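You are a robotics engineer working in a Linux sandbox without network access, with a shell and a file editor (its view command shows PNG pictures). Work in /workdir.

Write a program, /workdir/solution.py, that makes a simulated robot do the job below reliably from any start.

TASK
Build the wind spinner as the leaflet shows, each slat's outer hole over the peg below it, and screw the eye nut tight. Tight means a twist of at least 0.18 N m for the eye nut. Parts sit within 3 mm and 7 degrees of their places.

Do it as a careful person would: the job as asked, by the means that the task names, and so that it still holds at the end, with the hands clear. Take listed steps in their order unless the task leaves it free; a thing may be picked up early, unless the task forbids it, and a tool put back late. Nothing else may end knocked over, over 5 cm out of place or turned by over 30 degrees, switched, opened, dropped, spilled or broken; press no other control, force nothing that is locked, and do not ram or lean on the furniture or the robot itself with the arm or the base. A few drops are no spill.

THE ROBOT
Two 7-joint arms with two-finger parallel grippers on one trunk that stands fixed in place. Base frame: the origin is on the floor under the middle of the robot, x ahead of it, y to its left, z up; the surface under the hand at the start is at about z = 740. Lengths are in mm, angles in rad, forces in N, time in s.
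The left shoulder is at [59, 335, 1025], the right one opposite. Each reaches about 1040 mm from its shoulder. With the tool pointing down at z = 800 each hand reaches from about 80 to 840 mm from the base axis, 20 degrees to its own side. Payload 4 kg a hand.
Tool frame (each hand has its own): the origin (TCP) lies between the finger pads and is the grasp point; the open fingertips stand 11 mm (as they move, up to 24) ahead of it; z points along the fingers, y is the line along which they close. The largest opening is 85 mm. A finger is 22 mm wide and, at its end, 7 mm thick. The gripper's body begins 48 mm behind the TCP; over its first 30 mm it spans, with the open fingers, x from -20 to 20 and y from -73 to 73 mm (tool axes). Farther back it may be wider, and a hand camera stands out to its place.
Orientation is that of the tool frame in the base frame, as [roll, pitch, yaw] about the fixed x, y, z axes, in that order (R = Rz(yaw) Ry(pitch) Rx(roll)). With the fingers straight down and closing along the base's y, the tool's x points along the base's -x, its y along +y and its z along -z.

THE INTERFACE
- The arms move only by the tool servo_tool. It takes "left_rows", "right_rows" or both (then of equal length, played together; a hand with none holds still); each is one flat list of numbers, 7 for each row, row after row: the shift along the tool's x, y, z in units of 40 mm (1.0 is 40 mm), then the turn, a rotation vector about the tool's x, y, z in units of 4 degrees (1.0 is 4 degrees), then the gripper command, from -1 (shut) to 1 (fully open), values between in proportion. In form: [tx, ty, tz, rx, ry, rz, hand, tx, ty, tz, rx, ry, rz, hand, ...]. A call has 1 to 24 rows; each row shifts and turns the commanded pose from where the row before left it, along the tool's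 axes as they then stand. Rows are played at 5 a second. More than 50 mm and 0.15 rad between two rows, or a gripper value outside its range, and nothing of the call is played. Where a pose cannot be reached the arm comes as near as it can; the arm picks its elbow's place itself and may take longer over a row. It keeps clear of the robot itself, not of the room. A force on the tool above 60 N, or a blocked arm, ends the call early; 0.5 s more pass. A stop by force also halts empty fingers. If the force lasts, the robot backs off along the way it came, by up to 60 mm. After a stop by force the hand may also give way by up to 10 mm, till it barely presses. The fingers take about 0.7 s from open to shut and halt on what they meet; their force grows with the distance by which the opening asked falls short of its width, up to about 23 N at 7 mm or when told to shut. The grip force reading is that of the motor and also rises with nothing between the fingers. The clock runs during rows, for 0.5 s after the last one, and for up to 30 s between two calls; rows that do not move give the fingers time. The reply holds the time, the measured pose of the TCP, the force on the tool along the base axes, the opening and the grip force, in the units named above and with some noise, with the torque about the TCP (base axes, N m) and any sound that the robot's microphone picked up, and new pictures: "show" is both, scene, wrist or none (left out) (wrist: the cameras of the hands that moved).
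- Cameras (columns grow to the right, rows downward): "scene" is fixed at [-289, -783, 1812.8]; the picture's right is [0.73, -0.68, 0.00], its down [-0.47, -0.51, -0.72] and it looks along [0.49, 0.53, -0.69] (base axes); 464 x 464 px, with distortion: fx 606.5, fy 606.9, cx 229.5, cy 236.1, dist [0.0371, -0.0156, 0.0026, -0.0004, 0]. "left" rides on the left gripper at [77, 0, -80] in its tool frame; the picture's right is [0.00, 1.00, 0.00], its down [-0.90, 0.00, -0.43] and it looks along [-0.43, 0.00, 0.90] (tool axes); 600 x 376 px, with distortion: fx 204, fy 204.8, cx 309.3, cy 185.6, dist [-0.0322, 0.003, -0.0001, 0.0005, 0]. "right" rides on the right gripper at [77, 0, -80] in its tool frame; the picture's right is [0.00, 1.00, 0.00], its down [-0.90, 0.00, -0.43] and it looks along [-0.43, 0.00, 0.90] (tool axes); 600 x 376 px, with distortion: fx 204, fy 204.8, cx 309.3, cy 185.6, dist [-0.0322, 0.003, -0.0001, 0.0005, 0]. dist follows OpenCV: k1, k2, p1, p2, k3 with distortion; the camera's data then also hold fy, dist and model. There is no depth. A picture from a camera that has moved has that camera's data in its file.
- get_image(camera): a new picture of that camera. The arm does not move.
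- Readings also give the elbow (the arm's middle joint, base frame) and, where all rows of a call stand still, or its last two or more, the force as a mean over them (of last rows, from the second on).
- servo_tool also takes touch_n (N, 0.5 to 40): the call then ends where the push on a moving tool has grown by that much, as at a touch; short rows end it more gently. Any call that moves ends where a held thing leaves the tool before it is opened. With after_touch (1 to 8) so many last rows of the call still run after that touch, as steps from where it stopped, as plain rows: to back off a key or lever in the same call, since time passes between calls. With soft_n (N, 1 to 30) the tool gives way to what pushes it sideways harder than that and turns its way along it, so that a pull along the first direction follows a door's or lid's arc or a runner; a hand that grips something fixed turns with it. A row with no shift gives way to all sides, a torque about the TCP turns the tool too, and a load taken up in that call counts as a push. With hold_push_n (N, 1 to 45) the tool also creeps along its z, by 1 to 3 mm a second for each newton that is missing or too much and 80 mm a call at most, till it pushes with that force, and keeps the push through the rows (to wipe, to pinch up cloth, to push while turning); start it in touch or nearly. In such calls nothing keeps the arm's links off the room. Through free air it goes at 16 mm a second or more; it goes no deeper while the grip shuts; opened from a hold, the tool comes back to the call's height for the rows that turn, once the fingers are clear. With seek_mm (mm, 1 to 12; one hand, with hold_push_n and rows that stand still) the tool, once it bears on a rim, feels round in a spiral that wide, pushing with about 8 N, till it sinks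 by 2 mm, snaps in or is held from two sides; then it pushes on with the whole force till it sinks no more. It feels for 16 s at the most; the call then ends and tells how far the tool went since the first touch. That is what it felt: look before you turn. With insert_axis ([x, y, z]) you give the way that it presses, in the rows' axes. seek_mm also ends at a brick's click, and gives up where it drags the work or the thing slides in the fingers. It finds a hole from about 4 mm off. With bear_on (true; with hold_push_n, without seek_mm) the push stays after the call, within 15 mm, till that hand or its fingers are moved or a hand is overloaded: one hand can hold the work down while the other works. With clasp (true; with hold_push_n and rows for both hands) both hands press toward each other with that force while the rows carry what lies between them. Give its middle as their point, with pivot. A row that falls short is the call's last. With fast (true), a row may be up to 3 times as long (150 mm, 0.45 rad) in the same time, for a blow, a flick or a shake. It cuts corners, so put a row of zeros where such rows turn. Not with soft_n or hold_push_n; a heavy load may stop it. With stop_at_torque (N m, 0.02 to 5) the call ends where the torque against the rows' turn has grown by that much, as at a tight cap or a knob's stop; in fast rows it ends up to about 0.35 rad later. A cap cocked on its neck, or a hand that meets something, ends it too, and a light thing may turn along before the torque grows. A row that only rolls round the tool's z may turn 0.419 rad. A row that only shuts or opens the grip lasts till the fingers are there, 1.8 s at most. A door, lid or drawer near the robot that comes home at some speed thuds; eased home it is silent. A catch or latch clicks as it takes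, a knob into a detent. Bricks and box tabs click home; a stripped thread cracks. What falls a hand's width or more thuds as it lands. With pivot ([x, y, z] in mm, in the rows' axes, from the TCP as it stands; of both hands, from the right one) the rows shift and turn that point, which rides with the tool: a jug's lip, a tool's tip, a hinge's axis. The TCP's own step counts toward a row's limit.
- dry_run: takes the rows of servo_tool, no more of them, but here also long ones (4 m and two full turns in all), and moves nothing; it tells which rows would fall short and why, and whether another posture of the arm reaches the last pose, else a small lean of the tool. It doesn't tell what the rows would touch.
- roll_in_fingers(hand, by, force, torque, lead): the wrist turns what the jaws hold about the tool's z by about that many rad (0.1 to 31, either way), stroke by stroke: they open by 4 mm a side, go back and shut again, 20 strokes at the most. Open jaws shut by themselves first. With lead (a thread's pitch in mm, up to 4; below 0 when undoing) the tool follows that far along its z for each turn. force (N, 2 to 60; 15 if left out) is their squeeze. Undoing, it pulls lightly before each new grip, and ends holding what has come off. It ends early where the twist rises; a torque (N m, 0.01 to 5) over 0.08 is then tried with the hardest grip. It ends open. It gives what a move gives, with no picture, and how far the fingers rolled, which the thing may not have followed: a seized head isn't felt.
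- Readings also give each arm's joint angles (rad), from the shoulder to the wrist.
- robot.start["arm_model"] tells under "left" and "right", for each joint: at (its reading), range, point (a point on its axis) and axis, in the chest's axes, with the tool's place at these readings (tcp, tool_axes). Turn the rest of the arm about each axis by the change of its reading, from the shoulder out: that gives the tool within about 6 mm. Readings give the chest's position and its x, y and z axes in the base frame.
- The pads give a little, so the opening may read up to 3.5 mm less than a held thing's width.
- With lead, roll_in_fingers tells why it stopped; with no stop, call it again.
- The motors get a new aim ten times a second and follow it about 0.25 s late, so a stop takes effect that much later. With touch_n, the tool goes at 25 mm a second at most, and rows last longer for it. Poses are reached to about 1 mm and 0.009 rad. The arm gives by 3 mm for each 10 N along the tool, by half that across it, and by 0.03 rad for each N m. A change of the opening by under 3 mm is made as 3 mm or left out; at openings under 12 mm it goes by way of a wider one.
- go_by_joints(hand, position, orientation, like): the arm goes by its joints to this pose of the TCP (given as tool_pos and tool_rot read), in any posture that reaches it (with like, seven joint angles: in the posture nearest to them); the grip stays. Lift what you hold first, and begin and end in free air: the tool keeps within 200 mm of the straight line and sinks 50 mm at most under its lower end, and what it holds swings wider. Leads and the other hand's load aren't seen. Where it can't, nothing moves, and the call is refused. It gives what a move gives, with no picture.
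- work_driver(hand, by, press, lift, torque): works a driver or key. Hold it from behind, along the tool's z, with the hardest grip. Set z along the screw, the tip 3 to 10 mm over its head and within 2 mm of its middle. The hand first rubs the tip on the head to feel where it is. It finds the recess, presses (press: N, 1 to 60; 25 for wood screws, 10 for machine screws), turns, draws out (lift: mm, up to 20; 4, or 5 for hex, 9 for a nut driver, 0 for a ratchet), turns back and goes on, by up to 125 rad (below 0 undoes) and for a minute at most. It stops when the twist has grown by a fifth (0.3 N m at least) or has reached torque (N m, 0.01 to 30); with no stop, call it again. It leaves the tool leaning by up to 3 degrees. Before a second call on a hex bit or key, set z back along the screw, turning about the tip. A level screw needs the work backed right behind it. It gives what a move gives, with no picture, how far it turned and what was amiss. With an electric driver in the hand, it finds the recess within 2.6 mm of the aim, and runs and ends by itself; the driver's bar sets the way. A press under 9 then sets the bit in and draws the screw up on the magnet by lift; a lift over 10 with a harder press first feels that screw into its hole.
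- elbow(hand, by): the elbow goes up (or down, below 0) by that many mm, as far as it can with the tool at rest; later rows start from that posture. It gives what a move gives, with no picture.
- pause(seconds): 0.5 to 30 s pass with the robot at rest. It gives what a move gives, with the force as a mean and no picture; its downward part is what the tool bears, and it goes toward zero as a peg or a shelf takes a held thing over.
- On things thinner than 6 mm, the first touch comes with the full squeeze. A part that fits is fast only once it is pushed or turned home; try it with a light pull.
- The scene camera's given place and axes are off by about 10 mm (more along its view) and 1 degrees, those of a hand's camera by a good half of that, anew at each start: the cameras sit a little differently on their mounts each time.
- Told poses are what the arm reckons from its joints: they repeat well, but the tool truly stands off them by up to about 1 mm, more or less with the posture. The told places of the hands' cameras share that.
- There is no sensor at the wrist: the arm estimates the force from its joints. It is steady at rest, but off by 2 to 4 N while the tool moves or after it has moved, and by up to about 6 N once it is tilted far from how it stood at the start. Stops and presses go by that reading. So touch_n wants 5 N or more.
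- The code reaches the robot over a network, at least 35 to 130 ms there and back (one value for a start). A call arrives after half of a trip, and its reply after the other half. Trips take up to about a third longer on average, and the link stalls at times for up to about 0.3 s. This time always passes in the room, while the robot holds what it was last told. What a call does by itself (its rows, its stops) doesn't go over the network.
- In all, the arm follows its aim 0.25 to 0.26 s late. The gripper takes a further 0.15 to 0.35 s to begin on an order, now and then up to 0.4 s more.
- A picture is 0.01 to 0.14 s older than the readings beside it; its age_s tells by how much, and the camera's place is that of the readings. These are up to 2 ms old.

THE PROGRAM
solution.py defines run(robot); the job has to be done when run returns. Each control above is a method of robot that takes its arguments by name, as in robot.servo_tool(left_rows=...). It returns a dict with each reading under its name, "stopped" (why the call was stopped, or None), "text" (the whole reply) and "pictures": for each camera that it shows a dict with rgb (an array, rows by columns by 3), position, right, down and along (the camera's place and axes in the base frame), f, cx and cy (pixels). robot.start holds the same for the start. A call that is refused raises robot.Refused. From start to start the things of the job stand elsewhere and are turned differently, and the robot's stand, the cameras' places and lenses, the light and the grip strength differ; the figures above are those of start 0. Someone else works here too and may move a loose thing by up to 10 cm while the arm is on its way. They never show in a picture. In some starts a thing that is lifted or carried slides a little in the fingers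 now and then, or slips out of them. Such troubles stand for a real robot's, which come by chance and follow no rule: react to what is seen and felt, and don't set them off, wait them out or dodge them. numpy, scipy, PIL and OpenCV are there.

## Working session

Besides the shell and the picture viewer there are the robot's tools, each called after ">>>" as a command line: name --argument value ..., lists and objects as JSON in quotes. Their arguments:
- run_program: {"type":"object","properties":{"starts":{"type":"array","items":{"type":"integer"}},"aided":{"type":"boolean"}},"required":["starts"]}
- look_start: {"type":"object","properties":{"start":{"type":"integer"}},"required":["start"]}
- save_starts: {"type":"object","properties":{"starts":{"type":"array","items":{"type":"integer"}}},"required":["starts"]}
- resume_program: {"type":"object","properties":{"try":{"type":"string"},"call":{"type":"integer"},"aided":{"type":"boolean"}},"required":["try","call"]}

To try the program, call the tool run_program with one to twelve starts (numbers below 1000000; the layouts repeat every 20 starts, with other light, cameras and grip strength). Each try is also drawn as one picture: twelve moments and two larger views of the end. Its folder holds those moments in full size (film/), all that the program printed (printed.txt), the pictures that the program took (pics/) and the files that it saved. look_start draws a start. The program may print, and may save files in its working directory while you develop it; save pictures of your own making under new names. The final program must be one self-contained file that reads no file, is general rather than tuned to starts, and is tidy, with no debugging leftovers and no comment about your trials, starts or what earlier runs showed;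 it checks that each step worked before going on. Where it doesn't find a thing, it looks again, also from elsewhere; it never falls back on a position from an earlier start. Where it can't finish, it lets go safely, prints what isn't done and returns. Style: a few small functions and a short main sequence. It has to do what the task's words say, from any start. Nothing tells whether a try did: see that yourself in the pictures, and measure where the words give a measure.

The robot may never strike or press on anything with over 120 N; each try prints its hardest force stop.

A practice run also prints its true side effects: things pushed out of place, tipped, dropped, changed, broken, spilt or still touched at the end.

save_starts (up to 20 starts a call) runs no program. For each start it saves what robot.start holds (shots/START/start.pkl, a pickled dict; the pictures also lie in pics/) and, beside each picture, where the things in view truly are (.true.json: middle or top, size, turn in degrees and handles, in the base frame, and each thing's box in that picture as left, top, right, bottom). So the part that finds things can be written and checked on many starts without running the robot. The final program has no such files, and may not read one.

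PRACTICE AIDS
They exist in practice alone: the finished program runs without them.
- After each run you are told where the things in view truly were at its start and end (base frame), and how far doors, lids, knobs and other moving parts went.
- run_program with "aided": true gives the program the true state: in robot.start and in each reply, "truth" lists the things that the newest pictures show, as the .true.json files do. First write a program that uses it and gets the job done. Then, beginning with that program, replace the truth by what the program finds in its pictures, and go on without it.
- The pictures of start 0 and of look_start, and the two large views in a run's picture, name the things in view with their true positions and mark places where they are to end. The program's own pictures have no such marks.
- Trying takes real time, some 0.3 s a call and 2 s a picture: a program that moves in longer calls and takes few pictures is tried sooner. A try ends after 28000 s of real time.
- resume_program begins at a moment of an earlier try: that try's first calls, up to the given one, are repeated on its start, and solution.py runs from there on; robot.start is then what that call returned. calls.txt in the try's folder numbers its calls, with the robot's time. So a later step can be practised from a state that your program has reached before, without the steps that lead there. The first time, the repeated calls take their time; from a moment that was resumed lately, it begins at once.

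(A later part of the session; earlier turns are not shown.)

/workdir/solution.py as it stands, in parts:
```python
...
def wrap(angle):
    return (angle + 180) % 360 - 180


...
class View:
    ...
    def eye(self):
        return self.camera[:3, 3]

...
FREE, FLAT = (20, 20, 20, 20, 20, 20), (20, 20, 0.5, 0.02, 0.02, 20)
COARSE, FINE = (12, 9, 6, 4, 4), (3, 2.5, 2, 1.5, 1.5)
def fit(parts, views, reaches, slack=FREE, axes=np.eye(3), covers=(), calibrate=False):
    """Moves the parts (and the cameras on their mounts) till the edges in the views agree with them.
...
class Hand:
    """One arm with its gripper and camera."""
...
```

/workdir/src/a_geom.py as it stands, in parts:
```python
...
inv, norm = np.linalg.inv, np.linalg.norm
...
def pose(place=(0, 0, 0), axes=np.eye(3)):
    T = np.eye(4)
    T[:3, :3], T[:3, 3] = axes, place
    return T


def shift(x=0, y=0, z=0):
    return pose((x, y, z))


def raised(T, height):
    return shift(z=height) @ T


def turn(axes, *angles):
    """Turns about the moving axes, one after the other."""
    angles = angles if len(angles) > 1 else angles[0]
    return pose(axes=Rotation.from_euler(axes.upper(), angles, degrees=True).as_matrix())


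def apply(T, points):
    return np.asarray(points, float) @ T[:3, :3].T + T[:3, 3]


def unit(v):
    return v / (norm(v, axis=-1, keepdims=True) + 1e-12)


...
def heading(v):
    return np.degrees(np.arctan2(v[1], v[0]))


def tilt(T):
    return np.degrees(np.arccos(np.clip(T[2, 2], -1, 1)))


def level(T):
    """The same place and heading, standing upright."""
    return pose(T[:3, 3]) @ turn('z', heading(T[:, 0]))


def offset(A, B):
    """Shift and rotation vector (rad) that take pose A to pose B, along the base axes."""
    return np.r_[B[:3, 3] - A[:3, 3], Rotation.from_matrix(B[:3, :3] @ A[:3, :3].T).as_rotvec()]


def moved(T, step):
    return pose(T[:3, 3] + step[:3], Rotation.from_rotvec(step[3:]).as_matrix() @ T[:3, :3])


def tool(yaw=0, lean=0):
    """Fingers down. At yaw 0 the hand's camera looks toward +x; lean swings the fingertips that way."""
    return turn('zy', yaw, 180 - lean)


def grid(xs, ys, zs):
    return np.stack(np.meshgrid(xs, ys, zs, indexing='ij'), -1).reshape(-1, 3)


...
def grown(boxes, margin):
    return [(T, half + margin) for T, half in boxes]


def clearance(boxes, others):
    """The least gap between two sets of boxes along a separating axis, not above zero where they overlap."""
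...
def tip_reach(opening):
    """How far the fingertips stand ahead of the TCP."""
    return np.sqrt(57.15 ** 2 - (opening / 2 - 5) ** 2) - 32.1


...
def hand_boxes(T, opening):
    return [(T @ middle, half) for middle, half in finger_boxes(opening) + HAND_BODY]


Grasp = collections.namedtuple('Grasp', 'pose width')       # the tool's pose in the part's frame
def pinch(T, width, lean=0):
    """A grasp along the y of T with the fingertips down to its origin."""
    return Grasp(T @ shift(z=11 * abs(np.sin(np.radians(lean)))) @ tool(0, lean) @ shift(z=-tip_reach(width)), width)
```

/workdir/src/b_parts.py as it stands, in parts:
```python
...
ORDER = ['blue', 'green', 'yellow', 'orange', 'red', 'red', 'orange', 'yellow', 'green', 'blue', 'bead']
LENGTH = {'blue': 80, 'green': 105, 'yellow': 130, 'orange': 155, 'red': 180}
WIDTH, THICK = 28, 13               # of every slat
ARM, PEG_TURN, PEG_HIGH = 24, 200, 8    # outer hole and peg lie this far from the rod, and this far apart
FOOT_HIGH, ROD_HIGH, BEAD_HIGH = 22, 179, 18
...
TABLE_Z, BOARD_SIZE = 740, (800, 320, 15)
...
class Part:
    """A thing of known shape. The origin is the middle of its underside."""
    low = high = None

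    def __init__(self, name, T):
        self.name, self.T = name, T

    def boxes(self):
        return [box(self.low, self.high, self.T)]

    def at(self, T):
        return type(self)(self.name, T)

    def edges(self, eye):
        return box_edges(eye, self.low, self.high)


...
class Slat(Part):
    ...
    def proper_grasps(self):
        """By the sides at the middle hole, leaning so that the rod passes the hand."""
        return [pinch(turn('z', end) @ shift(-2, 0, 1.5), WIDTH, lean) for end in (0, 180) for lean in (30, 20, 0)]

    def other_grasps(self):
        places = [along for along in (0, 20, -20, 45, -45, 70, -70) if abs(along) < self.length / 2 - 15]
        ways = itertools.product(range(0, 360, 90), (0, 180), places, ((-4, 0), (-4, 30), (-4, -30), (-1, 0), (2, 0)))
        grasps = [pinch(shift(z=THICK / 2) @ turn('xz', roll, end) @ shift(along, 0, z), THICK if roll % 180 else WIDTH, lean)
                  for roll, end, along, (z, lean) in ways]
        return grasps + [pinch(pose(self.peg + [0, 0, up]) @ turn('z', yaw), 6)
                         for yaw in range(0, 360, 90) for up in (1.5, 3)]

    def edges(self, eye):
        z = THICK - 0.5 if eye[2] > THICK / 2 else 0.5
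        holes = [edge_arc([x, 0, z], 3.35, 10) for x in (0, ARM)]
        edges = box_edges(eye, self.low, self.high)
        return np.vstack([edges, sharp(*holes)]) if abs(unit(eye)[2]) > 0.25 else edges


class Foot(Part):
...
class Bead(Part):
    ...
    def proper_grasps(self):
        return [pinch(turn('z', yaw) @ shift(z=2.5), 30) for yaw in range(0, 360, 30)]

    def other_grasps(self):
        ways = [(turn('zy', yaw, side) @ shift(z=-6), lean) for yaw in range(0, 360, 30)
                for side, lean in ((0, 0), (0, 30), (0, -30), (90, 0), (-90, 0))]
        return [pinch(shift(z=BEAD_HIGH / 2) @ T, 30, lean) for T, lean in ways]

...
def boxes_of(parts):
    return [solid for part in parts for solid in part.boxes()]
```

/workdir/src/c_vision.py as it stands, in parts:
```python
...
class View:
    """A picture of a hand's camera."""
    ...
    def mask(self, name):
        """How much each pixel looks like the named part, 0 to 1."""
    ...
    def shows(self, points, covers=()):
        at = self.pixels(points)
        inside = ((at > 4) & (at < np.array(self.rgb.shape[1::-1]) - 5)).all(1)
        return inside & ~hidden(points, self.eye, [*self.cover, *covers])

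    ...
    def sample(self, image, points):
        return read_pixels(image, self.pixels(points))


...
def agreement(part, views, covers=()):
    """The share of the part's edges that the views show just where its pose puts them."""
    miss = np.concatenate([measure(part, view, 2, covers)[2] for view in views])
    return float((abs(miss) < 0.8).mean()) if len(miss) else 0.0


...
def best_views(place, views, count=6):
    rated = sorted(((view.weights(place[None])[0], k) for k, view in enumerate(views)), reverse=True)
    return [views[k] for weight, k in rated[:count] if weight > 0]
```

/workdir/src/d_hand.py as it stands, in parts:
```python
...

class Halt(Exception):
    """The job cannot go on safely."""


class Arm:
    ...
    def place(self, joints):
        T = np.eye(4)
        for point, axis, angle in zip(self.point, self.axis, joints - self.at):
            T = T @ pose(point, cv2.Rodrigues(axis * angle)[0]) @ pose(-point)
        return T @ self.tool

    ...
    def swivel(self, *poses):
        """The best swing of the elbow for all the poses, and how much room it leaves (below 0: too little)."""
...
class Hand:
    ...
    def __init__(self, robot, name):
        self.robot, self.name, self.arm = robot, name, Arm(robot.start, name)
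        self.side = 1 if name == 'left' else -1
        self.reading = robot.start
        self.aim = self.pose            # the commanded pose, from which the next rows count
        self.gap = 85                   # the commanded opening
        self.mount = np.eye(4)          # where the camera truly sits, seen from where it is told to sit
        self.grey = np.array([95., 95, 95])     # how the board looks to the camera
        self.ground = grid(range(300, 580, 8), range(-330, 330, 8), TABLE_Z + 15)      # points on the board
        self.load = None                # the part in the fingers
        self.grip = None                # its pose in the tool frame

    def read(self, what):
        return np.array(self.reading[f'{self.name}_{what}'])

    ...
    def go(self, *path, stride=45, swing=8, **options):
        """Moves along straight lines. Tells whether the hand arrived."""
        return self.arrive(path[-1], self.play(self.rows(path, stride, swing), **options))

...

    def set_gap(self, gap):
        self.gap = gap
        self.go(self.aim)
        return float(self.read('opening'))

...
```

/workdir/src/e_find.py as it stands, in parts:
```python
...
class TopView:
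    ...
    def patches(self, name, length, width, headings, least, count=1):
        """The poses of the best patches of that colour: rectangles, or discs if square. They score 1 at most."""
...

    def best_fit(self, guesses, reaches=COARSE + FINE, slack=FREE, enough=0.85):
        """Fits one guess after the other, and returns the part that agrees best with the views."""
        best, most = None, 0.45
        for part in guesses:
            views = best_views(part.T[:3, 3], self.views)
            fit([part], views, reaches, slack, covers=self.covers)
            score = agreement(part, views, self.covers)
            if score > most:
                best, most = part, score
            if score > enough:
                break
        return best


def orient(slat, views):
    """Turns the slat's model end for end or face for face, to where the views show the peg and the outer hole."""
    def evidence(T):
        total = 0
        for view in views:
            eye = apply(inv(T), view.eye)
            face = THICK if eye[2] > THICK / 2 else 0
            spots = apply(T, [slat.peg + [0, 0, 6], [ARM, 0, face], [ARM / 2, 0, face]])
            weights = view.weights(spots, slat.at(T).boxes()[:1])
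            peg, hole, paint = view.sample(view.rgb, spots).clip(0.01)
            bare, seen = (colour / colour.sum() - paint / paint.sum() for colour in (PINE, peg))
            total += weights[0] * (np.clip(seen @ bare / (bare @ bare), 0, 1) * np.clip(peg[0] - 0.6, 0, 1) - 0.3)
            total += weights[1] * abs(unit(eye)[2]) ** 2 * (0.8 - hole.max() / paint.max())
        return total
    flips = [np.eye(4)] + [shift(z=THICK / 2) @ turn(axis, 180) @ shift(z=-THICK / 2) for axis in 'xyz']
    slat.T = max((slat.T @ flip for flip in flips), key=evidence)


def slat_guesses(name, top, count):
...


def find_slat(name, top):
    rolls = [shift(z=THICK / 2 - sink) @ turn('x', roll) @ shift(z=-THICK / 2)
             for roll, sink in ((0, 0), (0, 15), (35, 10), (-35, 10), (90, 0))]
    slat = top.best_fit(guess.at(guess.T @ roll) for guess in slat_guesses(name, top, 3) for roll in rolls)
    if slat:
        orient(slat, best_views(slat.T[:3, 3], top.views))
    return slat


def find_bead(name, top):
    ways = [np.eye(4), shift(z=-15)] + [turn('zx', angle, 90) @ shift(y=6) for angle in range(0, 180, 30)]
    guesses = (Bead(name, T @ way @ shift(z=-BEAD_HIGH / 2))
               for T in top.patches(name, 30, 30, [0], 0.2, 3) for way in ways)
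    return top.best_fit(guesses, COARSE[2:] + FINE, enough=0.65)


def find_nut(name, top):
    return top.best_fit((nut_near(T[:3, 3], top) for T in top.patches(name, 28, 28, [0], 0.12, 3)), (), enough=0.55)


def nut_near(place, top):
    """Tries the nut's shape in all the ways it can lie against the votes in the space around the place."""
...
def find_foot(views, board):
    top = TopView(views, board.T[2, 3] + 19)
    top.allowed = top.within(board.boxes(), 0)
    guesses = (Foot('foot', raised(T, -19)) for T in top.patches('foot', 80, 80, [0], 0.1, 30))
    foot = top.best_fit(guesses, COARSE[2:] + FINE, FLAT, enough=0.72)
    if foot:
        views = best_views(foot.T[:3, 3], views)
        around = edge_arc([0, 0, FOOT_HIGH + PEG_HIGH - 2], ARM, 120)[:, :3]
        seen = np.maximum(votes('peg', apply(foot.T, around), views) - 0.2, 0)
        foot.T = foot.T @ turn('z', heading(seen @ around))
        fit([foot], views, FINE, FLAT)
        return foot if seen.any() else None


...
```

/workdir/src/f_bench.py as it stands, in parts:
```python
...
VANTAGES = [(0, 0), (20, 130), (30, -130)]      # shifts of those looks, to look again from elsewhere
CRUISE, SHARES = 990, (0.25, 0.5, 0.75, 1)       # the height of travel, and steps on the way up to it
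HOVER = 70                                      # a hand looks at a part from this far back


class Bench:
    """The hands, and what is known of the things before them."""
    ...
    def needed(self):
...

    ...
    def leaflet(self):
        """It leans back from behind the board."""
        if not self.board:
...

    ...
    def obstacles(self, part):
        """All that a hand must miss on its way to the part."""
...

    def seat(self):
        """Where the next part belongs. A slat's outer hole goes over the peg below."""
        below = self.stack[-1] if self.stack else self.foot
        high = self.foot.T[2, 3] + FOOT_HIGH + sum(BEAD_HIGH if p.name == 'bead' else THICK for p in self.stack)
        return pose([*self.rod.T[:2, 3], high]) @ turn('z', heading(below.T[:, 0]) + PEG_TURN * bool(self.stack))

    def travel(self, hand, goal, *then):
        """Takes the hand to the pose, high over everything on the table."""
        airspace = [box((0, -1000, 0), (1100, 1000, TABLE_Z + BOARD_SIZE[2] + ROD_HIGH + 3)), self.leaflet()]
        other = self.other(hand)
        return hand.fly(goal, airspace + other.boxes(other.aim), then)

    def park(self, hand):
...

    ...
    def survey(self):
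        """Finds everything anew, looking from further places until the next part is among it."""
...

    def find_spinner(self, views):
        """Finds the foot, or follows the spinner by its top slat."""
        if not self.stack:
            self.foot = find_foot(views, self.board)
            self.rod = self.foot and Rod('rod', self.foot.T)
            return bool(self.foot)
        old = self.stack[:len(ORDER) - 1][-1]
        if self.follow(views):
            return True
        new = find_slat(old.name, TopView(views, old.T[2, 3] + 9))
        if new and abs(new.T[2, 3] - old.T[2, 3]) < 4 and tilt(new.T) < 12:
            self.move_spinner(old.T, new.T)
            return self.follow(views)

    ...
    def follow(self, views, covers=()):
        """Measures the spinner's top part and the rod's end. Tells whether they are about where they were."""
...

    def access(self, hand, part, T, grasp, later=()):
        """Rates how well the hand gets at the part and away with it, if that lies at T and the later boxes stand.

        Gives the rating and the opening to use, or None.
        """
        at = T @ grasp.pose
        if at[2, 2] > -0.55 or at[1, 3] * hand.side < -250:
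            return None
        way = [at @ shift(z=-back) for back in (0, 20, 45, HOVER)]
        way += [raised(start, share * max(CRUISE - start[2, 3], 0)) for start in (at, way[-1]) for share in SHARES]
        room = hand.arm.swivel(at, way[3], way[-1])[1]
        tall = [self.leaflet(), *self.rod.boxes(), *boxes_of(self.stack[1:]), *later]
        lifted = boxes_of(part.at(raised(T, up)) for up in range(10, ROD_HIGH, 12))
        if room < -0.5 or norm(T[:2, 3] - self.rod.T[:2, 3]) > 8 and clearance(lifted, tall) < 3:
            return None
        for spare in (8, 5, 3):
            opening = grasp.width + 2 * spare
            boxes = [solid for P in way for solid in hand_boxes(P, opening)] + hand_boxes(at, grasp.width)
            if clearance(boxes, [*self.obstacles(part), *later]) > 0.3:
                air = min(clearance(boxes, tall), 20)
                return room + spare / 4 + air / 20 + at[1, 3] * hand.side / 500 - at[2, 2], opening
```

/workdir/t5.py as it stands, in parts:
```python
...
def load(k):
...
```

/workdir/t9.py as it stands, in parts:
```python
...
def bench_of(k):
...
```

```bash
cd /workdir && python - <<'E'
p='src/a_geom.py'; s=open(p).read()
s=s.replace('''def tool(yaw=0, lean=0):''','''def between(A, B, count):
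    return [moved(A, offset(A, B) * share) for share in np.linspace(0, 1, count)]


def tool(yaw=0, lean=0):''')
s=s.replace('''def grid(xs''','''def pointing_down(T):
    return moved(T, np.r_[0, 0, 0, Rotation.align_vectors([0, 0, -1], T[:3, 2])[0].as_rotvec()])


def grid(xs''')
open(p,'w').write(s)

p='src/b_parts.py'; s=open(p).read()
a=s.index("    def other_grasps(self):\n        places"); b=s.index("    def edges(self, eye):\n        z = THICK - 0.5")
s=s[:a]+'''    def other_grasps(self):
        """By the sides or faces anywhere along it, by the peg, or by the ends."""
        places = [along for along in (0, 20, -20, 45, -45, 70, -70) if abs(along) < self.length / 2 - 15]
        ways = [(0, -4, 0), (0, -4, 30), (0, -4, -30), (0, -1, 0), (0, 2, 0), (12, -1, 0), (-12, -1, 0)]
        middle, grasps = shift(z=THICK / 2), []
        for side, end, along, (roll, z, lean) in itertools.product(range(0, 360, 90), (0, 180), places, ways):
            T = middle @ turn('xz', side + roll, end) @ shift(along, 0, z)
            grasps.append(pinch(T, THICK if side % 180 else WIDTH, lean))
        for yaw, z in itertools.product(range(0, 360, 90), (1.5, 3)):
            grasps.append(pinch(pose(self.peg + [0, 0, z]) @ turn('z', yaw), 6))
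        for roll, yaw in itertools.product(range(0, 360, 20), (90, -90)) if self.length < 85 else ():
            grasps.append(pinch(middle @ turn('xz', roll, yaw) @ shift(z=-4), self.length))
        return grasps

'''+s[b:]
s=s.replace("[pinch(turn('z', yaw) @ shift(z=2.5), 30) for yaw in range(0, 360, 30)]","[pinch(turn('z', yaw) @ shift(z=2.5), 30) for yaw in range(0, 360, 45)]")
s=s.replace('''    def at(self, T):
        return type(self)(self.name, T)
''','''    def at(self, T):
        return type(self)(self.name, T)
''')
s+='''

def new_part(name, T):
    return {'bead': Bead, 'nut': Nut}.get(name, Slat)(name, T)
'''
open(p,'w').write(s)

p='src/d_hand.py'; s=open(p).read()
s=s.replace('''class Halt(Exception):
    """The job cannot go on safely."""
''','''class Mishap(Exception):
    """A step did not work out. It is worth another try after a fresh look."""


class Halt(Exception):
    """The job cannot go on."""
''')
a=s.index("    def set_gap(")
s=s[:a]+'''    def must_go(self, *path, **options):
        if not self.go(*path, **options):
            raise Mishap(f'the {self.name} hand was stopped on its way')

    def set_gap(self, gap):
        self.gap = min(gap, 85)
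        self.go(self.aim)
        return float(self.read('opening'))

    def take(self, part, grasp):
        if not -4.5 < self.set_gap(0) - grasp.width < 3.5:
            self.release(grasp.width + 10)
            raise Mishap(f'the fingers did not close on the {part.name} part')
        self.load, self.grip, self.width = part, inv(grasp.pose), grasp.width

    def release(self, gap):
        self.load = None
        self.set_gap(gap)

    def holds(self):
        if self.load and self.read('opening') < self.width - 5:
            self.load = None
        return bool(self.load)

    def look(self):
        """Takes a picture, and from it measures how the load sits in the fingers."""
        self.go(self.aim, show='wrist')
        view = View(self.reading['pictures'][self.name], self)
        if self.load:
            held = self.load.at(view.tool @ self.grip)
            fit([held], [view], COARSE + FINE, (3, 0.5, 3, 1, 5, 1), view.tool[:3, :3])
            if not self.holds() or agreement(held, [view]) < 0.4:
                raise Mishap(f'the {held.name} part has slipped')
            self.grip = inv(view.tool) @ held.T
            view.cover += grown(held.boxes(), 1)
        return view
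'''
s=s.replace('''        self.grip = None                # its pose in the tool frame
''','''        self.grip = self.width = None   # its pose in the tool frame, and its width between the fingers
''')
open(p,'w').write(s)

p='src/f_bench.py'; s=open(p).read()
s=s[:s.index("    def access(")].rstrip()+'\n'
s=s.replace('''CRUISE, SHARES = 990, (0.25, 0.5, 0.75, 1)       # the height of travel, and steps on the way up to it
HOVER = 70                                      # a hand looks at a part from this far back
''','')
a=s.index("    def seat(self):"); b=s.index("    def travel(")
s=s[:a]+'''    def planned(self):
        """The parts still needed, each where it belongs. A slat's outer hole goes over the peg below it."""
        T, parts = self.foot.T @ shift(z=FOOT_HIGH), []
        for k, name in enumerate([*ORDER, 'nut']):
            if k < len(self.stack):
                T = pose(T[:3, 3], self.stack[k].T[:3, :3])
            else:
                parts.append(new_part(name, pose([*self.rod.T[:2, 3], T[2, 3]], T[:3, :3])))
            T = T @ shift(z=BEAD_HIGH if name == 'bead' else THICK) @ turn('z', PEG_TURN)
        return parts

    def on_rod(self, T):
        return norm(T[:2, 3] - self.rod.T[:2, 3]) < 6

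    def over_rod(self, T, gap):
        return raised(T, self.foot.T[2, 3] + ROD_HIGH + gap - T[2, 3])

'''+s[b:]
s=s.replace('''    def find_spinner(self, views):''','''    def inspect(self, views):
        """Looks for the next part on the rod. It joins the stack if it sits right, else it counts as loose."""
        seat = self.planned()[0]
        guesses = (seat.at(raised(seat.T, z) @ turn('z', angle))
                   for z, angle in [(0, 0)] + [(PEG_HIGH, angle) for angle in (0, 12, -12, 30, -30)])
        part = best_fit(guesses, views, self.covers(), COARSE[2:] + FINE, (2, 2, 5, 2, 2, 10), enough=0.7)
        if not (part and self.on_rod(part.T) and part.T[2, 3] > seat.T[2, 3] - 4 and has_colour(part, views, self.covers())):
            return False
        if part.name in LENGTH and (part.T[2, 3] > seat.T[2, 3] + 3 or abs(heading((inv(seat.T) @ part.T)[:, 0])) > 5):
            self.loose.append(part)
        else:
            part.T = pose(seat.T[:3, 3], level(part.T)[:3, :3])
            self.stack.append(part)
        return True

    def find_spinner(self, views):''')
open(p,'w').write(s)

p='src/e_find.py'; s=open(p).read()
a=s.index("    def best_fit("); b=s.index("def orient(")
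s=s[:a].rstrip()+'''


def best_fit(guesses, views, covers, reaches=COARSE + FINE, slack=FREE, enough=0.85):
    """Fits one guess after the other, and returns the part that agrees best with the views."""
    best, most = None, 0.45
    for part in guesses:
        near = best_views(part.T[:3, 3], views)
        fit([part], near, reaches, slack, covers=covers)
        score = agreement(part, near, covers)
        if score > most:
            best, most = part, score
        if score > enough:
            break
    return best


def has_colour(part, views, covers):
    """Whether the part's colour shows just inside its outline."""
    seen = []
    for view in best_views(part.T[:3, 3], views):
        edges = part.edges(apply(inv(part.T), view.eye))
        points = apply(part.T, (edges[:, :3] - 2 * edges[:, 6:9])[edges[:, 9] > 0])
        seen += [*view.sample(view.mask(part.name), points)[view.shows(points, covers)]]
    return bool(seen) and np.mean(seen) > 0.4


'''+s[b:]
s=s.replace("slat = top.best_fit(guess.at(guess.T @ roll) for guess in slat_guesses(name, top, 3) for roll in rolls)","guesses = (guess.at(guess.T @ roll) for guess in slat_guesses(name, top, 3) for roll in rolls)\n    slat = best_fit(guesses, top.views, top.covers)")
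s=s.replace("top.best_fit(guesses, COARSE[2:] + FINE, enough=0.65)","best_fit(guesses, top.views, top.covers, COARSE[2:] + FINE, enough=0.65)")
s=s.replace("    return top.best_fit((nut_near(T[:3, 3], top) for T in top.patches(name, 28, 28, [0], 0.12, 3)), (), enough=0.55)","    guesses = (nut_near(T[:3, 3], top) for T in top.patches(name, 28, 28, [0], 0.12, 3))\n    return best_fit(guesses, top.views, top.covers, (), enough=0.55)")
s=s.replace("top.best_fit(guesses, COARSE[2:] + FINE, FLAT, enough=0.72)","best_fit(guesses, views, (), COARSE[2:] + FINE, FLAT, enough=0.72)")
open(p,'w').write(s)
E
cat > src/g_plan.py <<'E'


# ---------------------------------------------------------------- planning

CRUISE, HOVER = 990, 70     # a hand comes in at this height, and looks at a part from this far back

Access = collections.namedtuple('Access', 'rating hand grasp T opening entry lift')


def access(bench, hand, part, T, grasp, later=()):
    """How the hand gets to the part at pose T and away with it, also if the later boxes stand. None if it cannot."""
    at = T @ grasp.pose
    if at[2, 2] > -0.55 or at[1, 3] * hand.side < -250:
        return None
    hover = at @ shift(z=-HOVER)
    entry = raised(hover, max(CRUISE - hover[2, 3], 0))
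    entry = entry if hand.arm.swivel(entry)[1] > -0.5 else pointing_down(entry)
    lift = bench.over_rod(T, 25) @ grasp.pose if bench.on_rod(T) else raised(at, 40)
    room = hand.arm.swivel(at, lift, *between(hover, entry, 3))[1]
    if room < -0.5:
        return None
    way_out = between(at, lift, 7) + between(lift, entry, 7)
    tall = [*bench.rod.boxes(), *boxes_of(bench.stack), *later]
    if not bench.on_rod(T) and clearance(boxes_of(part.at(P @ inv(grasp.pose)) for P in way_out), tall) < 3:
        return None
    carrying = [solid for P in way_out for solid in hand_boxes(P, grasp.width)]
    for spare in (8, 5, 3):
        opening = min(grasp.width + 2 * spare, 85)
        boxes = [solid for P in between(at, hover, 4) + between(hover, entry, 5) for solid in hand_boxes(P, opening)]
        if clearance(boxes + carrying, [*bench.obstacles(part), *later]) > 0.3:
            air = min(clearance(boxes, [bench.leaflet(), *tall]), 20)
            rating = room + (opening - grasp.width) / 8 + air / 20 + at[1, 3] * hand.side / 500 - at[2, 2]
            return Access(rating, hand, grasp, T, opening, entry, lift)


def best(options):
    return max(filter(None, options), key=lambda option: option.rating, default=None)


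def seat_access(bench, hand, part, grasp):
    """The best way to the part's place on the rod. Bead and nut may take any heading there."""
    seat = next(planned.T for planned in bench.planned() if planned.name == part.name)
    return best(access(bench, hand, part, raised(seat, 1.5) @ turn('z', angle), grasp)
                for angle in range(0, 360, 360 if part.name in LENGTH else 45))


def direct_pick(bench, part, T, later=()):
    """The best way to take the part at pose T so that it can go on the rod, or None."""
    picks = (access(bench, hand, part, T, grasp, later) for hand in bench.hands for grasp in part.proper_grasps())
    pairs = ((pick, seat_access(bench, pick.hand, part, pick.grasp)) for pick in picks if pick)
    return best(pick._replace(rating=pick.rating + seat.rating) for pick, seat in pairs if seat)


def from_above(grasp):
    return grasp.pose[2, 2] < -0.8


def any_pick(bench, part, later=()):
    """The best way to take the part so that it can be laid down upright, by this hand or the other, or None."""
    picks = [access(bench, hand, part, part.T, grasp, later) for hand in bench.hands for grasp in part.other_grasps()]
    picks = sorted(filter(None, picks), key=lambda pick: pick.rating + 3 * from_above(pick.grasp) + grip_rating(part, pick.grasp))
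    return next((pick for pick in picks[::-1] if from_above(pick.grasp) or meeting(bench, pick.hand, part, pick.grasp)), None)


def grip_rating(part, grasp):
    """Grasps are the surer the nearer the fingertips come to the part's middle."""
    middle = np.mean([T[:3, 3] for T, _ in part.at(np.eye(4)).boxes()[:1]], 0)
    x, _, z = apply(inv(grasp.pose), middle)
    return min(tip_reach(grasp.width) - z, 4) / 4 - abs(x) / 40


def meeting(bench, giver, part, grasp):
    """Where the hands can meet in the air, and the taker's grasp from above: (the part's pose, grasp), or None."""
    taker, options = bench.other(giver), []
    A = grasp.pose
    given = [solid for P in between(A, A @ shift(z=-HOVER), 4) for solid in hand_boxes(P, grasp.width + 16)]
    for other in filter(from_above, part.other_grasps()):
        B = other.pose
        if not -0.75 < A[:3, 2] @ B[:3, 2] < 0.5 or other.width == 6:
            continue
        taken = [solid for P in between(B, B @ shift(z=-HOVER), 4) for solid in hand_boxes(P, other.width + 16)]
        gap = clearance(given, taken)
        if gap < 3:
            continue
        up, across = -unit(A[:3, 2] + B[:3, 2]), unit(B[:3, 2] - A[:3, 2]) * giver.side
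        frame = pose((A + B)[:3, 3] / 2, np.c_[np.cross(across, up), across, up])
        for pitch, y in itertools.product((0, 25, -25), (100, -100)):
            T = shift(470, y, CRUISE + 40) @ turn('y', pitch) @ inv(frame)
            room = min(hand.arm.swivel(T @ P, T @ P @ shift(z=-HOVER - 40))[1] for hand, P in ((giver, A), (taker, B)))
            if room > -0.3:
                rating = room + min(gap, 8) / 4 + grip_rating(part, other) - other.pose[2, 2]
                options.append((rating + abs(y - bench.rod.T[1, 3]) / 500, len(options), T, other))
    return max(options)[2:] if options else None


def free_places(bench, hand):
    """Ways to lay the load down upright where it can be taken properly, however high the spinner has grown."""
    part, grasp = hand.load, Grasp(inv(hand.grip), hand.width)
    later = grown(boxes_of(bench.planned()[:-1]), 6)
    others = [*boxes_of(other for other in bench.loose if other is not part), *bench.foot.boxes(), bench.leaflet()]
    places = []
    for (x, y, _), angle in itertools.product(grid(range(-360, 361, 40), range(-120, 121, 40), 0), range(0, 360, 45)):
        T = bench.board.T @ shift(x, y) @ turn('z', angle)
        ends = [(x, y) + sign * part.length / 2 * turn('z', angle)[:2, 0] for sign in (1, -1)]
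        if (np.abs(ends) < np.array(BOARD_SIZE[:2]) / 2 - 20).all():
            far = norm(T[:2, 3] - (450, hand.side * 220))
            places.append((min(clearance(part.at(T).boxes(), others), 35) - far / 15, len(places), T))
    for _, _, T in sorted(places, reverse=True):
        way = clearance(part.at(T).boxes(), others) > 12 and access(bench, hand, part, raised(T, 3), grasp, later)
        if way and way.rating > 3 and direct_pick(bench, part, T, later):
            yield way._replace(T=T)
E
cat > src/h_act.py <<'E'


# ---------------------------------------------------------------- handling the parts

# shifts to try, one after the other, when a hole does not meet the rod at once
PROBES = [(0, 0), (1.4, 0), (-1.4, 0), (0, 1.4), (0, -1.4), (2.8, 0), (-2.8, 0), (1.6, 2), (-1.6, 2), (1.6, -2), (-1.6, -2)]


def come_to(bench, way, *path):
    hand, at = way.hand, way.T @ way.grasp.pose
    bench.park(bench.other(hand))
    if not bench.travel(hand, way.entry, at, at @ shift(z=-HOVER), way.lift):
        raise Mishap(f'the {hand.name} hand found no way')
    hand.must_go(*path)


def pick(bench, part, way):
    """Looks at the part from near, takes it and lifts it."""
    hand, grasp = way.hand, way.grasp
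    hand.gap = 85
    come_to(bench, way, part.T @ grasp.pose @ shift(z=-HOVER))
    views, covers = [hand.look()], bench.covers()
    seen = best_fit([part.at(part.T)], views, covers, COARSE[2:] + FINE, (4, 4, 0.5, 0.5, 0.5, 4))
    if seen and part.name in LENGTH:
        orient(seen, views)
    way = seen and has_colour(seen, views, covers) and access(bench, hand, part, seen.T, grasp)
    if not way or norm(offset(part.T, seen.T)[3:]) > 0.5:
        raise Mishap(f'the {part.name} part is not where it was')
    part.T, at = seen.T, seen.T @ grasp.pose
    hand.set_gap(way.opening)
    hand.must_go(at @ shift(z=-30))
    hand.must_go(at, stride=5, touch_n=10)
    hand.take(part, grasp)
    hand.must_go(way.lift, touch_n=15)
    hand.must_go(way.entry)
    bench.loose.remove(part)


def let_go(hand, way):
    """Opens the fingers and draws back to where the hand sees the part."""
    hand.release(way.opening)
    hand.must_go(hand.aim @ shift(z=-HOVER))
    hand.set_gap(85)
    return hand.look()


def lay_down(bench, hand, ways):
    part = hand.load
    for way in itertools.islice(ways, 4):
        at = way.T @ inv(hand.grip)
        come_to(bench, way, way.lift)
        hand.go(raised(at, -4), stride=3, touch_n=7)
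        if hand.pose[2, 3] < at[2, 3] + 6:
            part.T = way.T
            bench.loose.append(part)
            view = let_go(hand, way)
            hand.must_go(way.entry)
            if not best_fit([part], [view], bench.covers(), COARSE + FINE, (6, 6, 0.01, 0.01, 0.01, 6)):
                raise Mishap(f'the {part.name} part did not stay as it was laid down')
            return
        hand.must_go(way.lift, way.entry)
    raise Halt(f'there is no room to lay the {part.name} part down')


def hand_over(bench, giver):
    part, taker = giver.load, bench.other(giver)
    giver.look()
    T, grasp = meeting(bench, giver, part, Grasp(inv(giver.grip), giver.width)) or (None, None)
    if not (grasp and bench.travel(giver, T @ inv(giver.grip))):
        raise Mishap('the hands cannot meet')
    giver.look()
    at = giver.pose @ giver.grip @ grasp.pose
    taker.set_gap(grasp.width + 16)
    if not bench.travel(taker, at @ shift(z=-HOVER - 40), at):
        raise Mishap('the hands cannot meet')
    taker.must_go(at @ shift(z=-35))
    taker.must_go(at, stride=5, touch_n=10)
    taker.take(part, grasp)
    giver.release(giver.width + 16)
    giver.must_go(giver.aim @ shift(z=-HOVER - 40))
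    return taker


def rearrange(bench, part):
    """Takes the part up anyhow and lays it down upright in a free place."""
    way = any_pick(bench, part)
    if not way:
        raise Mishap(f'no hand can get at the {part.name} part')
    pick(bench, part, way)
    hand = way.hand if from_above(way.grasp) else hand_over(bench, way.hand)
    bench.park(bench.other(hand))
    hand.look()
    lay_down(bench, hand, free_places(bench, hand))


def sight_rod(bench, hand):
    """Looks at the rod from both sides. Gives the way to the load's place on it."""
    way = seat_access(bench, hand, hand.load, Grasp(inv(hand.grip), hand.width))
    if not (way and bench.travel(hand, way.lift @ shift(y=55), way.lift, way.T @ way.grasp.pose)):
        raise Mishap('the hand cannot bring the part to the rod')
    views = [hand.look()]
    hand.must_go(way.lift @ shift(y=-55))
    views.append(hand.look())
    if not bench.follow(views):
        raise Mishap('the spinner is not where it was')
    seat = bench.planned()[0].T if hand.load.name in LENGTH else pose(bench.planned()[0].T[:3, 3], way.T[:3, :3])
    way = access(bench, hand, hand.load, raised(seat, 1.5), Grasp(inv(hand.grip), hand.width))
    if not way or abs(way.T[:2, 3] - (way.T @ way.grasp.pose @ shift(z=tip_reach(hand.width)))[:2, 3]).max() > 12:
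        raise Mishap('the part has moved too far in the fingers')
    return way._replace(T=seat)


def height_over(hand, T):
    return (hand.pose @ hand.grip)[2, 3] - T[2, 3]


def slip_on_rod(bench, hand, seat):
    """Feels the middle hole onto the rod. Gives the seat as it was felt."""
    for probe in PROBES:
        top = bench.over_rod(seat @ shift(*probe), 0)
        hand.must_go(raised(top, 5) @ inv(hand.grip))
        hand.go(raised(top, -8) @ inv(hand.grip), stride=2, touch_n=10)
        if height_over(hand, top) < -5:
            return seat @ shift(*probe)
        hand.must_go(raised(top, 5) @ inv(hand.grip))
    raise Mishap('the hole does not meet the rod')


def set_down(hand, seat):
    """Guides the load down the rod, and turns it a little either way till it sinks over the peg."""
    for twist in (0, 2, -2, 4, -4, 0):
        at = seat @ turn('z', twist) @ inv(hand.grip)
        hand.go(raised(at, min(PEG_HIGH + 3, height_over(hand, seat) + 4)), touch_n=12)
        hand.go(raised(at, -3), stride=2, touch_n=12)
        if not hand.holds() or height_over(hand, seat) < 2.8:
            return
    raise Mishap('the part does not sink to its place')


def put_on_rod(bench, hand):
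    way = sight_rod(bench, hand)
    set_down(hand, slip_on_rod(bench, hand, way.T))
    found = bench.inspect([let_go(hand, way)])
    hand.must_go(way.entry)
    if not found:
        raise Mishap('the part is not on the rod')


def in_the_way(bench, part):
    """Whether no hand could get at the part any more once the next slat is on."""
    later = grown(boxes_of(bench.stack + bench.planned()[:1]), 6)
    near = norm(part.T[:2, 3] - bench.rod.T[:2, 3]) < 260
    return near and not direct_pick(bench, part, part.T, later) and not any_pick(bench, part, later)


def next_step(bench):
    name = bench.needed()[0]
    part = min((part for part in bench.loose if part.name == name), key=lambda part: norm((part.T - bench.rod.T)[:2, 3]))
    for other in [other for other in bench.loose if other is not part]:
        if in_the_way(bench, other) and any_pick(bench, other):
            rearrange(bench, other)
    way = direct_pick(bench, part, part.T)
    if not way:
        return rearrange(bench, part)
    pick(bench, part, way)
    put_on_rod(bench, way.hand)
E
python - <<'E'
p='/workdir/src/b_parts.py'; s=open(p).read()
s=s.replace("    low = high = None\n","    low = high = None\n    length = 30\n")
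open(p,'w').write(s)
E
cat > t10.py <<'E'
from t9 import *
def gd(g):
    tip=g.pose@shift(z=tip_reach(g.width)); return f'w{g.width:.0f} tip{tip[:3,3].round()} z{g.pose[:3,2].round(1)}'
def sim_rearr(b,p):
    w=any_pick(b,p)
    if not w: return f'<<{p.name} IMPOSSIBLE>> '
    o=f'<{p.name} t{tilt(p.T):.0f} {w.hand.name[0]} r{w.rating:.1f} {gd(w.grasp)} sp{w.opening-w.grasp.width:.0f}'
    h,g=w.hand,w.grasp
    if not from_above(g):
        T,g=meeting(b,h,p,g); h=b.other(h); o+=f' -> {gd(g)}'
    h.load,h.grip,h.width=p,inv(g.pose),g.width
    pl=next(free_places(b,h),None); h.load=None
    if not pl: return o+' NO PLACE>> '
    p.T=pl.T; return o+f' to {p.T[:2,3].round()} r{pl.rating:.1f}> '
for k in map(int,sys.argv[1:]):
    b=bench_of(k); out=f'{k}: '; t=time.time()
    for name in ORDER+['nut']:
        p=min((p for p in b.loose if p.name==name),key=lambda p:norm(p.T[:2,3]-b.rod.T[:2,3]))
        for o in b.loose:
            if o is not p and in_the_way(b,o) and any_pick(b,o): out+='\n      early '+sim_rearr(b,o)
        w=direct_pick(b,p,p.T)
        if not w: out+='\n      '+sim_rearr(b,p); w=direct_pick(b,p,p.T)
        if w: out+=f'{name[0]}{w.hand.name[0].upper()}{180-tilt(w.grasp.pose):.0f}'+(f'({w.opening-w.grasp.width:.0f})' if w.opening-w.grasp.width<15.9 else '')+' '
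        else: out+=f'{name}-FAIL '
        p.T=b.planned()[0].T; b.loose.remove(p); b.stack.append(p)
    print(out,'t',round(time.time()-t),flush=True)
E
./par.sh t10.py
```

```text
Still running in the background as job /tmp/bash_jobs.1000/5084a32753e9 (pid 3104).
```

```bash
cd /workdir && cat my/o1.txt my/o2.txt
```

```text
0: bR30 gL30 yL30 
      early <nut t104 l r4.6 w24 tip[-0. -8.  4.] z[-0.  -0.9  0.3] sp16 -> w6 tip[ 0.  0. 23.] z[-0.  0. -1.] to [ 468. -200.] r5.4> oL30 rL30 rR20 oR20 yR20 gR30 bL20 bL0 nR0  t 116
1: bR30 gR30 yR30 oL30 rR30 rL30 oR20 yL0 gL0 
      <blue t0 l r4.4 w80 tip[0. 0. 2.] z[ 0. -0. -1.] sp5 to [435. 209.] r4.0> bL0 bL0 
      <nut t104 l r5.1 w24 tip[-0. -8.  4.] z[-0.  -0.9  0.3] sp16 -> w6 tip[ 0.  0. 23.] z[-0.  0. -1.] to [ 435. -231.] r5.5> nR0  t 45
2: bR30(10) gR30 yL30 oL30 rR30 rL30 oR30 yR20 gL0 
      <blue t157 l r4.4 w80 tip[ 0.  3. 10.] z[0.  0.6 0.8] sp5 -> w28 tip[20. -0.  8.] z[ 0.5 -0.  -0.9] to [ 445. -228.] r5.3> bR0 bL0 
      <nut t104 l r5.2 w24 tip[-0. -8.  4.] z[-0.  -0.9  0.3] sp16 -> w6 tip[ 0.  0. 23.] z[-0.  0. -1.] to [ 445. -228.] r5.5> nR0  t 49
3: bL30 gL30 
      <yellow t0 l r5.6 w28 tip[0. 0. 2.] z[ 0.  0. -1.] sp16 to [425. 352.] r5.4> yL30 oL30 
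      <red t0 l r5.9 w28 tip[70. -0.  8.] z[ 0.5 -0.  -0.9] sp16 to [385. 352.] r5.0> rL20 rL30 oL20 yR20 gL0 bL0 bL0 
      <nut t132 r r4.6 w24 tip[-0. -8.  4.] z[-0.  -0.9  0.3] sp16 -> w6 tip[ 0.  0. 23.] z[-0.  0. -1.] to [465. 272.] r4.7> nL0(6)  t 61
4: bL30 
      early <nut t107 l r4.9 w24 tip[-0. -8.  4.] z[-0.  -0.9  0.3] sp16 -> w6 tip[ 0.  0. 23.] z[-0.  0. -1.] to [ 436. -231.] r5.5> gL30 yL30 oL30 rR20 rL20 oR20 yR20 gR20 bR0 bL0 nR0  t 58
5: bR30 gR30 yR30 
      early <nut t106 l r4.1 w24 tip[-0. -8. -1.] z[-0.  -1.  -0.3] sp16 -> w6 tip[ 0.  0. 28.] z[ 0.4  0.  -0.9] to [ 446. -200.] r5.3> oR30 rL20 rR30 oL30 
      <yellow t0 l r5.7 w6 tip[-23.  -8.  16.] z[-0. -0. -1.] sp16 to [446. 200.] r5.4> yL0 gL0 bL0 bL0 nR0  t 77
6: bR30 gR30 yR30 oR30 
      early <nut t105 r r4.9 w24 tip[-0. -8. -1.] z[-0.  -1.  -0.3] sp16 -> w6 tip[ 0.  0. 28.] z[ 0.4  0.  -0.9] to [566. 201.] r5.3> rR20 rL30 oL20 yL0 gL0 bL0(6) bL0 nL0  t 24
7: bR30 gR30 yL30 oL30 rL30 rR30 oR20 yR0 gL0 bL0 bL0 
      <nut t106 r r5.1 w24 tip[-0. -8.  3.] z[-0. -1. -0.] sp16 -> w6 tip[ 0.  0. 23.] z[-0.  0. -1.] to [436. 220.] r5.4> nL0  t 34
8: bR30 gL30 yR30 oL30 
      early <nut t106 l r4.6 w24 tip[-0. -8.  4.] z[-0.  -0.9  0.3] sp16 -> w6 tip[ 0.  0. 23.] z[-0.  0. -1.] to [ 507. -211.] r5.4> rL20 rR30 oR30 yL0 gL0 bL0 bL0 nR0  t 47
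10: bR30 gR30 yR30 oR30 rR30 rL20 
      early <nut t107 l r4.9 w24 tip[-0. -8.  3.] z[-0. -1. -0.] sp16 -> w6 tip[ 0.  0. 23.] z[-0.  0. -1.] to [ 435. -209.] r5.4> oL30 yL0 gL0 
      <blue t0 l r4.6 w80 tip[0. 0. 2.] z[ 0.  0. -1.] sp5 to [435. 231.] r4.1> bL0 bL0 nR0  t 55
11: bL30 gL30 yL30 oL30 rL20 
      early <nut t104 l r5.1 w24 tip[-0. -8. -1.] z[-0.  -1.  -0.3] sp16 -> w6 tip[ 0.  0. 28.] z[ 0.4  0.  -0.9] to [ 383. -303.] r5.5> rR30 oR30 yR20 gL0 bR0 bL0 nR0  t 66
12: bL30 gL30(6) yL30 oL30(10) rL30 rR30 oR30 yR0 gR0 bR0 bL0 
      <nut t105 r r5.1 w24 tip[-0. -8.  4.] z[-0.  -0.9  0.3] sp16 -> w6 tip[ 0.  0. 23.] z[-0.  0. -1.] to [403. 264.] r5.0> nL0  t 53
13: bL30 gL30 yL30 
      early <red t0 l r5.6 w28 tip[0. 0. 2.] z[-0.  0. -1.] sp16 to [426. 301.] r5.3> oL30 rL30 rR30 oR30 yR20 gR30 bR0 bL0 
      <nut t106 l r5.0 w24 tip[-0. -8.  3.] z[-0. -1. -0.] sp16 -> w6 tip[ 0.  0. 23.] z[-0.  0. -1.] to [ 467. -219.] r5.4> nR0  t 67
14: bR30 gL30 yL30 oL30 rL30 rR30 oR30 yR20 gR20 bL0 bL0 
      <nut t106 l r4.5 w24 tip[-0. -6.  2.] z[-0.  -0.8  0.6] sp16 -> w6 tip[ 0.  0. 23.] z[-0.  0. -1.] to [ 436. -229.] r5.5> nR0  t 61
15: bR30 gR30 yL30 oR30 rR30 rL30 oL20 yR0 gL0 bL0 bL0 
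      <nut t132 l r5.0 w24 tip[-0. -6.  2.] z[-0.  -0.8  0.6] sp16 -> w6 tip[ 0.  0. 23.] z[-0.  0. -1.] to [ 465. -230.] r5.5> nR0  t 34
16: bR30 gL30 yR30 oL30 
      early <nut t105 l r4.8 w24 tip[-0. -6.  2.] z[-0.  -0.8  0.6] sp16 -> w6 tip[ 0.  0. 23.] z[-0.  0. -1.] to [ 486. -211.] r5.4> rL20 rR30 oR30 
      <yellow t35 l r6.0 w28 tip[-45.   0.   6.] z[-0.   0.2 -1. ] sp16 to [445. 269.] r5.6> yL20 gR0 
      <blue t18 l r5.8 w28 tip[20. -0.  8.] z[ 0.5 -0.  -0.9] sp16 to [445. 269.] r5.2> bL20 bL0 nR0  t 68
17: bR30 gR30 yL30 oL30 rL30 rR30 oR20 yR20 gL0 bL0 bL0 
      <nut t108 r r5.3 w24 tip[-0. -8.  4.] z[-0.  -0.9  0.3] sp16 -> w6 tip[ 0.  0. 23.] z[-0.  0. -1.] to [466. 224.] r5.4> nL0  t 57
18: bR30 gL30 yL30 oR30 rL30 rR30 oR30 yR20 gR20 bL0 bL0 
      <nut t107 r r5.5 w24 tip[-0. -8.  4.] z[-0.  -0.9  0.3] sp16 -> w6 tip[ 0.  0. 23.] z[-0.  0. -1.] to [437. 201.] r5.4> nL0  t 71
```

```bash
cd /workdir && cat > src/i_main.py <<'E'


# ---------------------------------------------------------------- the job

def free_hands(bench):
    """Lays down what a hand still holds, and lifts both hands clear."""
    for hand in bench.hands:
        if hand.holds() and bench.on_rod(hand.pose @ hand.grip):
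            hand.go(bench.over_rod(hand.pose @ hand.grip, 25) @ inv(hand.grip))
        elif not hand.holds() and hand.aim[2, 3] < CRUISE - 5:
            hand.set_gap(max(hand.gap, 40))
            hand.go(hand.aim @ shift(z=-HOVER))
    for hand in bench.hands:
        if hand.holds():
            lay_down(bench, hand, free_places(bench, hand))


def build(bench):
    """Works step by step; after a mishap it empties the hands and looks at everything again."""
    for _ in range(MISHAPS):
        try:
            free_hands(bench)
            bench.survey()
            while bench.needed():
                next_step(bench)
            return
        except Mishap as mishap:
            print(f'Trying again: {mishap}.')
    raise Halt('too much went wrong')


MISHAPS = 12


def run(robot):
    bench = Bench(robot)
    try:
        build(bench)
    except Halt as halt:
        print(f'Stopped: {halt}. Not done: {", ".join(bench.needed())}.')
    for hand in bench.hands:
        bench.park(hand)
E
cat > dbg.py <<'E'


# ======== development only
import pickle, time, traceback
np.set_printoptions(suppress=True,linewidth=220,precision=2)
LOG=[]; B=[None]; T0=time.time()
def six(T,U=np.eye(4)): return offset(U,T)*[1,1,1,57.3,57.3,57.3]
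def desc(p): return f"{p.name} {p.T[:3,3]} h{heading(p.T[:,0]):.1f} t{tilt(p.T):.1f}"
def say(*a):
    n=NC[0]; t=max(h.reading['time'] for h in B[0].hands) if B[0] else 0
    print(f'[{n} {t:.0f}s r{time.time()-T0:.0f}]',*a,flush=True)
NC=[0]
def state(h): return f"{h.name[0]} p{h.pose[:3,3]} F{h.read('wrist_force')} M{h.read('moment')} op{h.read('opening')} gf{h.read('grip_force')} {h.reading['stopped'] or ''}"
class Counted:
    def __init__(s,r): s.r=r; s.start=r.start; s.Refused=r.Refused
    def __getattr__(s,n):
        f=getattr(s.r,n)
        def g(**k):
            NC[0]+=1
            try: out=f(**k)
            except s.r.Refused as e: say('REFUSED',n,e); raise
            if out.get('stopped') and 'touch' not in str(out['stopped']): say('  stopped:',n,out['stopped'])
            if 'sound' in out.get('text','').lower() or 'thud' in out.get('text','').lower() or 'crack' in out.get('text','').lower(): say('  TEXT',[l for l in out['text'].split('\n') if any(w in l.lower() for w in('sound','thud','crack'))])
            return out
        return g
def wrap_fn(owner,name,after=None,before=None):
    f=owner[name] if isinstance(owner,dict) else getattr(owner,name)
    def g(*a,**k):
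        c=before(*a,**k) if before else None
        r=f(*a,**k)
        if after: after(r,c,*a,**k)
        return r
    owner.__setitem__(name,g) if isinstance(owner,dict) else setattr(owner,name,g)
G=globals()
_look=Hand.look
def look(s):
    g=s.grip if s.load else None
    try: v=_look(s)
    finally:
        d=dict(s.reading['pictures'][s.name]); d.update(hand=s.name,tool=s.pose,opening=float(s.read('opening')),mount=s.mount,call=NC[0],load=s.load and s.load.name,grip=s.grip,grey=s.grey); LOG.append(d)
    if g is not None:
        v2=View(s.reading['pictures'][s.name],s)
        say('   look',len(LOG)-1,'inhand',six(inv(g)@s.grip),'ag',round(agreement(s.load.at(v.tool@s.grip),[v2]),2))
    return v
Hand.look=look
def snap(b,tag=''):
    pickle.dump(dict(hands=[dict(aim=h.aim,gap=h.gap,mount=h.mount,grey=h.grey,ground=h.ground,load=h.load and (h.load.name,h.load.T),grip=h.grip,width=h.width) for h in b.hands],
        board=b.board.T,foot=b.foot.T,rod=b.rod.T,loose=[(p.name,p.T) for p in b.loose],stack=[(p.name,p.T) for p in b.stack]),open(f'snap_{NC[0]}.pkl','wb'))
wrap_fn(Bench,'__init__',lambda r,c,s,robot:B.__setitem__(0,s))
wrap_fn(Bench,'survey',lambda r,c,s:say('survey',len(s.loose),'of',len(s.needed()),desc(s.foot),[desc(p) for p in s.loose if tilt(p.T)>1 or p.T[2,3]<750]))
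wrap_fn(G,'next_step',None,lambda b:(say('== step',len(b.stack),b.needed()[0]),snap(b)))
wrap_fn(G,'pick',lambda r,c,b,p,w:say('  picked; hover fix',six(inv(c)@p.T),state(w.hand)),lambda b,p,w:(say('  pick',desc(p),w.hand.name,f'lean {180-tilt(w.grasp.pose):.0f} w{w.grasp.width} op{w.opening} r{w.rating:.1f}'),p.T)[1])
wrap_fn(Bench,'follow',lambda r,c,s,v:say('   follow',r,'rod moved',(s.rod.T-c[0])[:2,3],'rod-top',(s.rod.T-(s.stack or [s.foot])[-1].T)[:2,3],'turn',round(wrap(heading(s.foot.T[:,0])-c[1]),1)),lambda s,v:(s.rod.T,heading(s.foot.T[:,0])))
wrap_fn(G,'slip_on_rod',lambda r,c,b,h,seat:say('   on rod; probe',(inv(seat)@r)[:2,3],state(h)))
wrap_fn(G,'set_down',lambda r,c,h,seat:say('   set down; calls',NC[0]-c,'height',h.load and round(height_over(h,seat),1),state(h)),lambda h,s:NC[0])
wrap_fn(Bench,'inspect',lambda r,c,s,v:say('   inspect',r,len(s.stack)>c[0] and six(inv(c[1])@s.stack[-1].T)),lambda s,v:(len(s.stack),s.planned()[0].T))
wrap_fn(G,'hand_over',lambda r,c,b,g:say('  handed over',state(r)),lambda b,g:say('  hand over'))
wrap_fn(G,'lay_down',lambda r,c,b,h,w:say('  laid',desc(b.loose[-1])),lambda b,h,w:say('  lay down'))
_run=run
def run(robot):
    try: _run(Counted(robot))
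    except Exception: traceback.print_exc(); print(traceback.format_exc())
    finally: pickle.dump(LOG,open('log.pkl','wb'))
E
cat > mk.sh <<'E'
#!/bin/bash
cat src/[a-y]_*.py dbg.py "$@" > solution.py && python -c "import ast;ast.parse(open('solution.py').read())" && wc -l solution.py
E
chmod +x mk.sh; cat > x_nonut.py <<'E'
_ns=next_step
def next_step(b):
    if b.needed()==['nut'] and direct_pick(b,b.loose[0],b.loose[0].T): snap(b); say('ready for nut'); raise Halt('nut')
    _ns(b)
E
./mk.sh x_nonut.py; tail -n 4 my/o1.txt my/o2.txt; cat /tmp/bash_jobs.1000/5084a32753e9/rc
```

```text
1454 solution.py
==> my/o1.txt <==
8: bR30 gL30 yR30 oL30 
      early <nut t106 l r4.6 w24 tip[-0. -8.  4.] z[-0.  -0.9  0.3] sp16 -> w6 tip[ 0.  0. 23.] z[-0.  0. -1.] to [ 507. -211.] r5.4> rL20 rR30 oR30 yL0 gL0 bL0 bL0 nR0  t 47
9: bL30 gR30 yR30 oL30 rL30 rR30 oR30 yL0 gL0 bR0 bL0 
      <nut t133 r r5.3 w24 tip[-0. -6.  2.] z[-0.  -0.8  0.6] sp16 -> w6 tip[ 0.  0. 23.] z[-0.  0. -1.] to [445. 200.] r5.4> nL0  t 82

==> my/o2.txt <==
      <nut t107 r r5.5 w24 tip[-0. -8.  4.] z[-0.  -0.9  0.3] sp16 -> w6 tip[ 0.  0. 23.] z[-0.  0. -1.] to [437. 201.] r5.4> nL0  t 71
19: bR30 gR30 yL30 oL30 rR30 rL20 oR30 yR0 
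      <green t32 l r5.8 w28 tip[0. 0. 6.] z[-0.   0.2 -1. ] sp16 to [437. 230.] r5.4> gL0 bL0 bL0 
      <nut t104 r r5.2 w24 tip[-0. -8.  4.] z[-0.  -0.9  0.3] sp16 -> w6 tip[ 0.  0. 23.] z[-0.  0. -1.] to [437. 230.] r5.5> nL0  t 58
0
```

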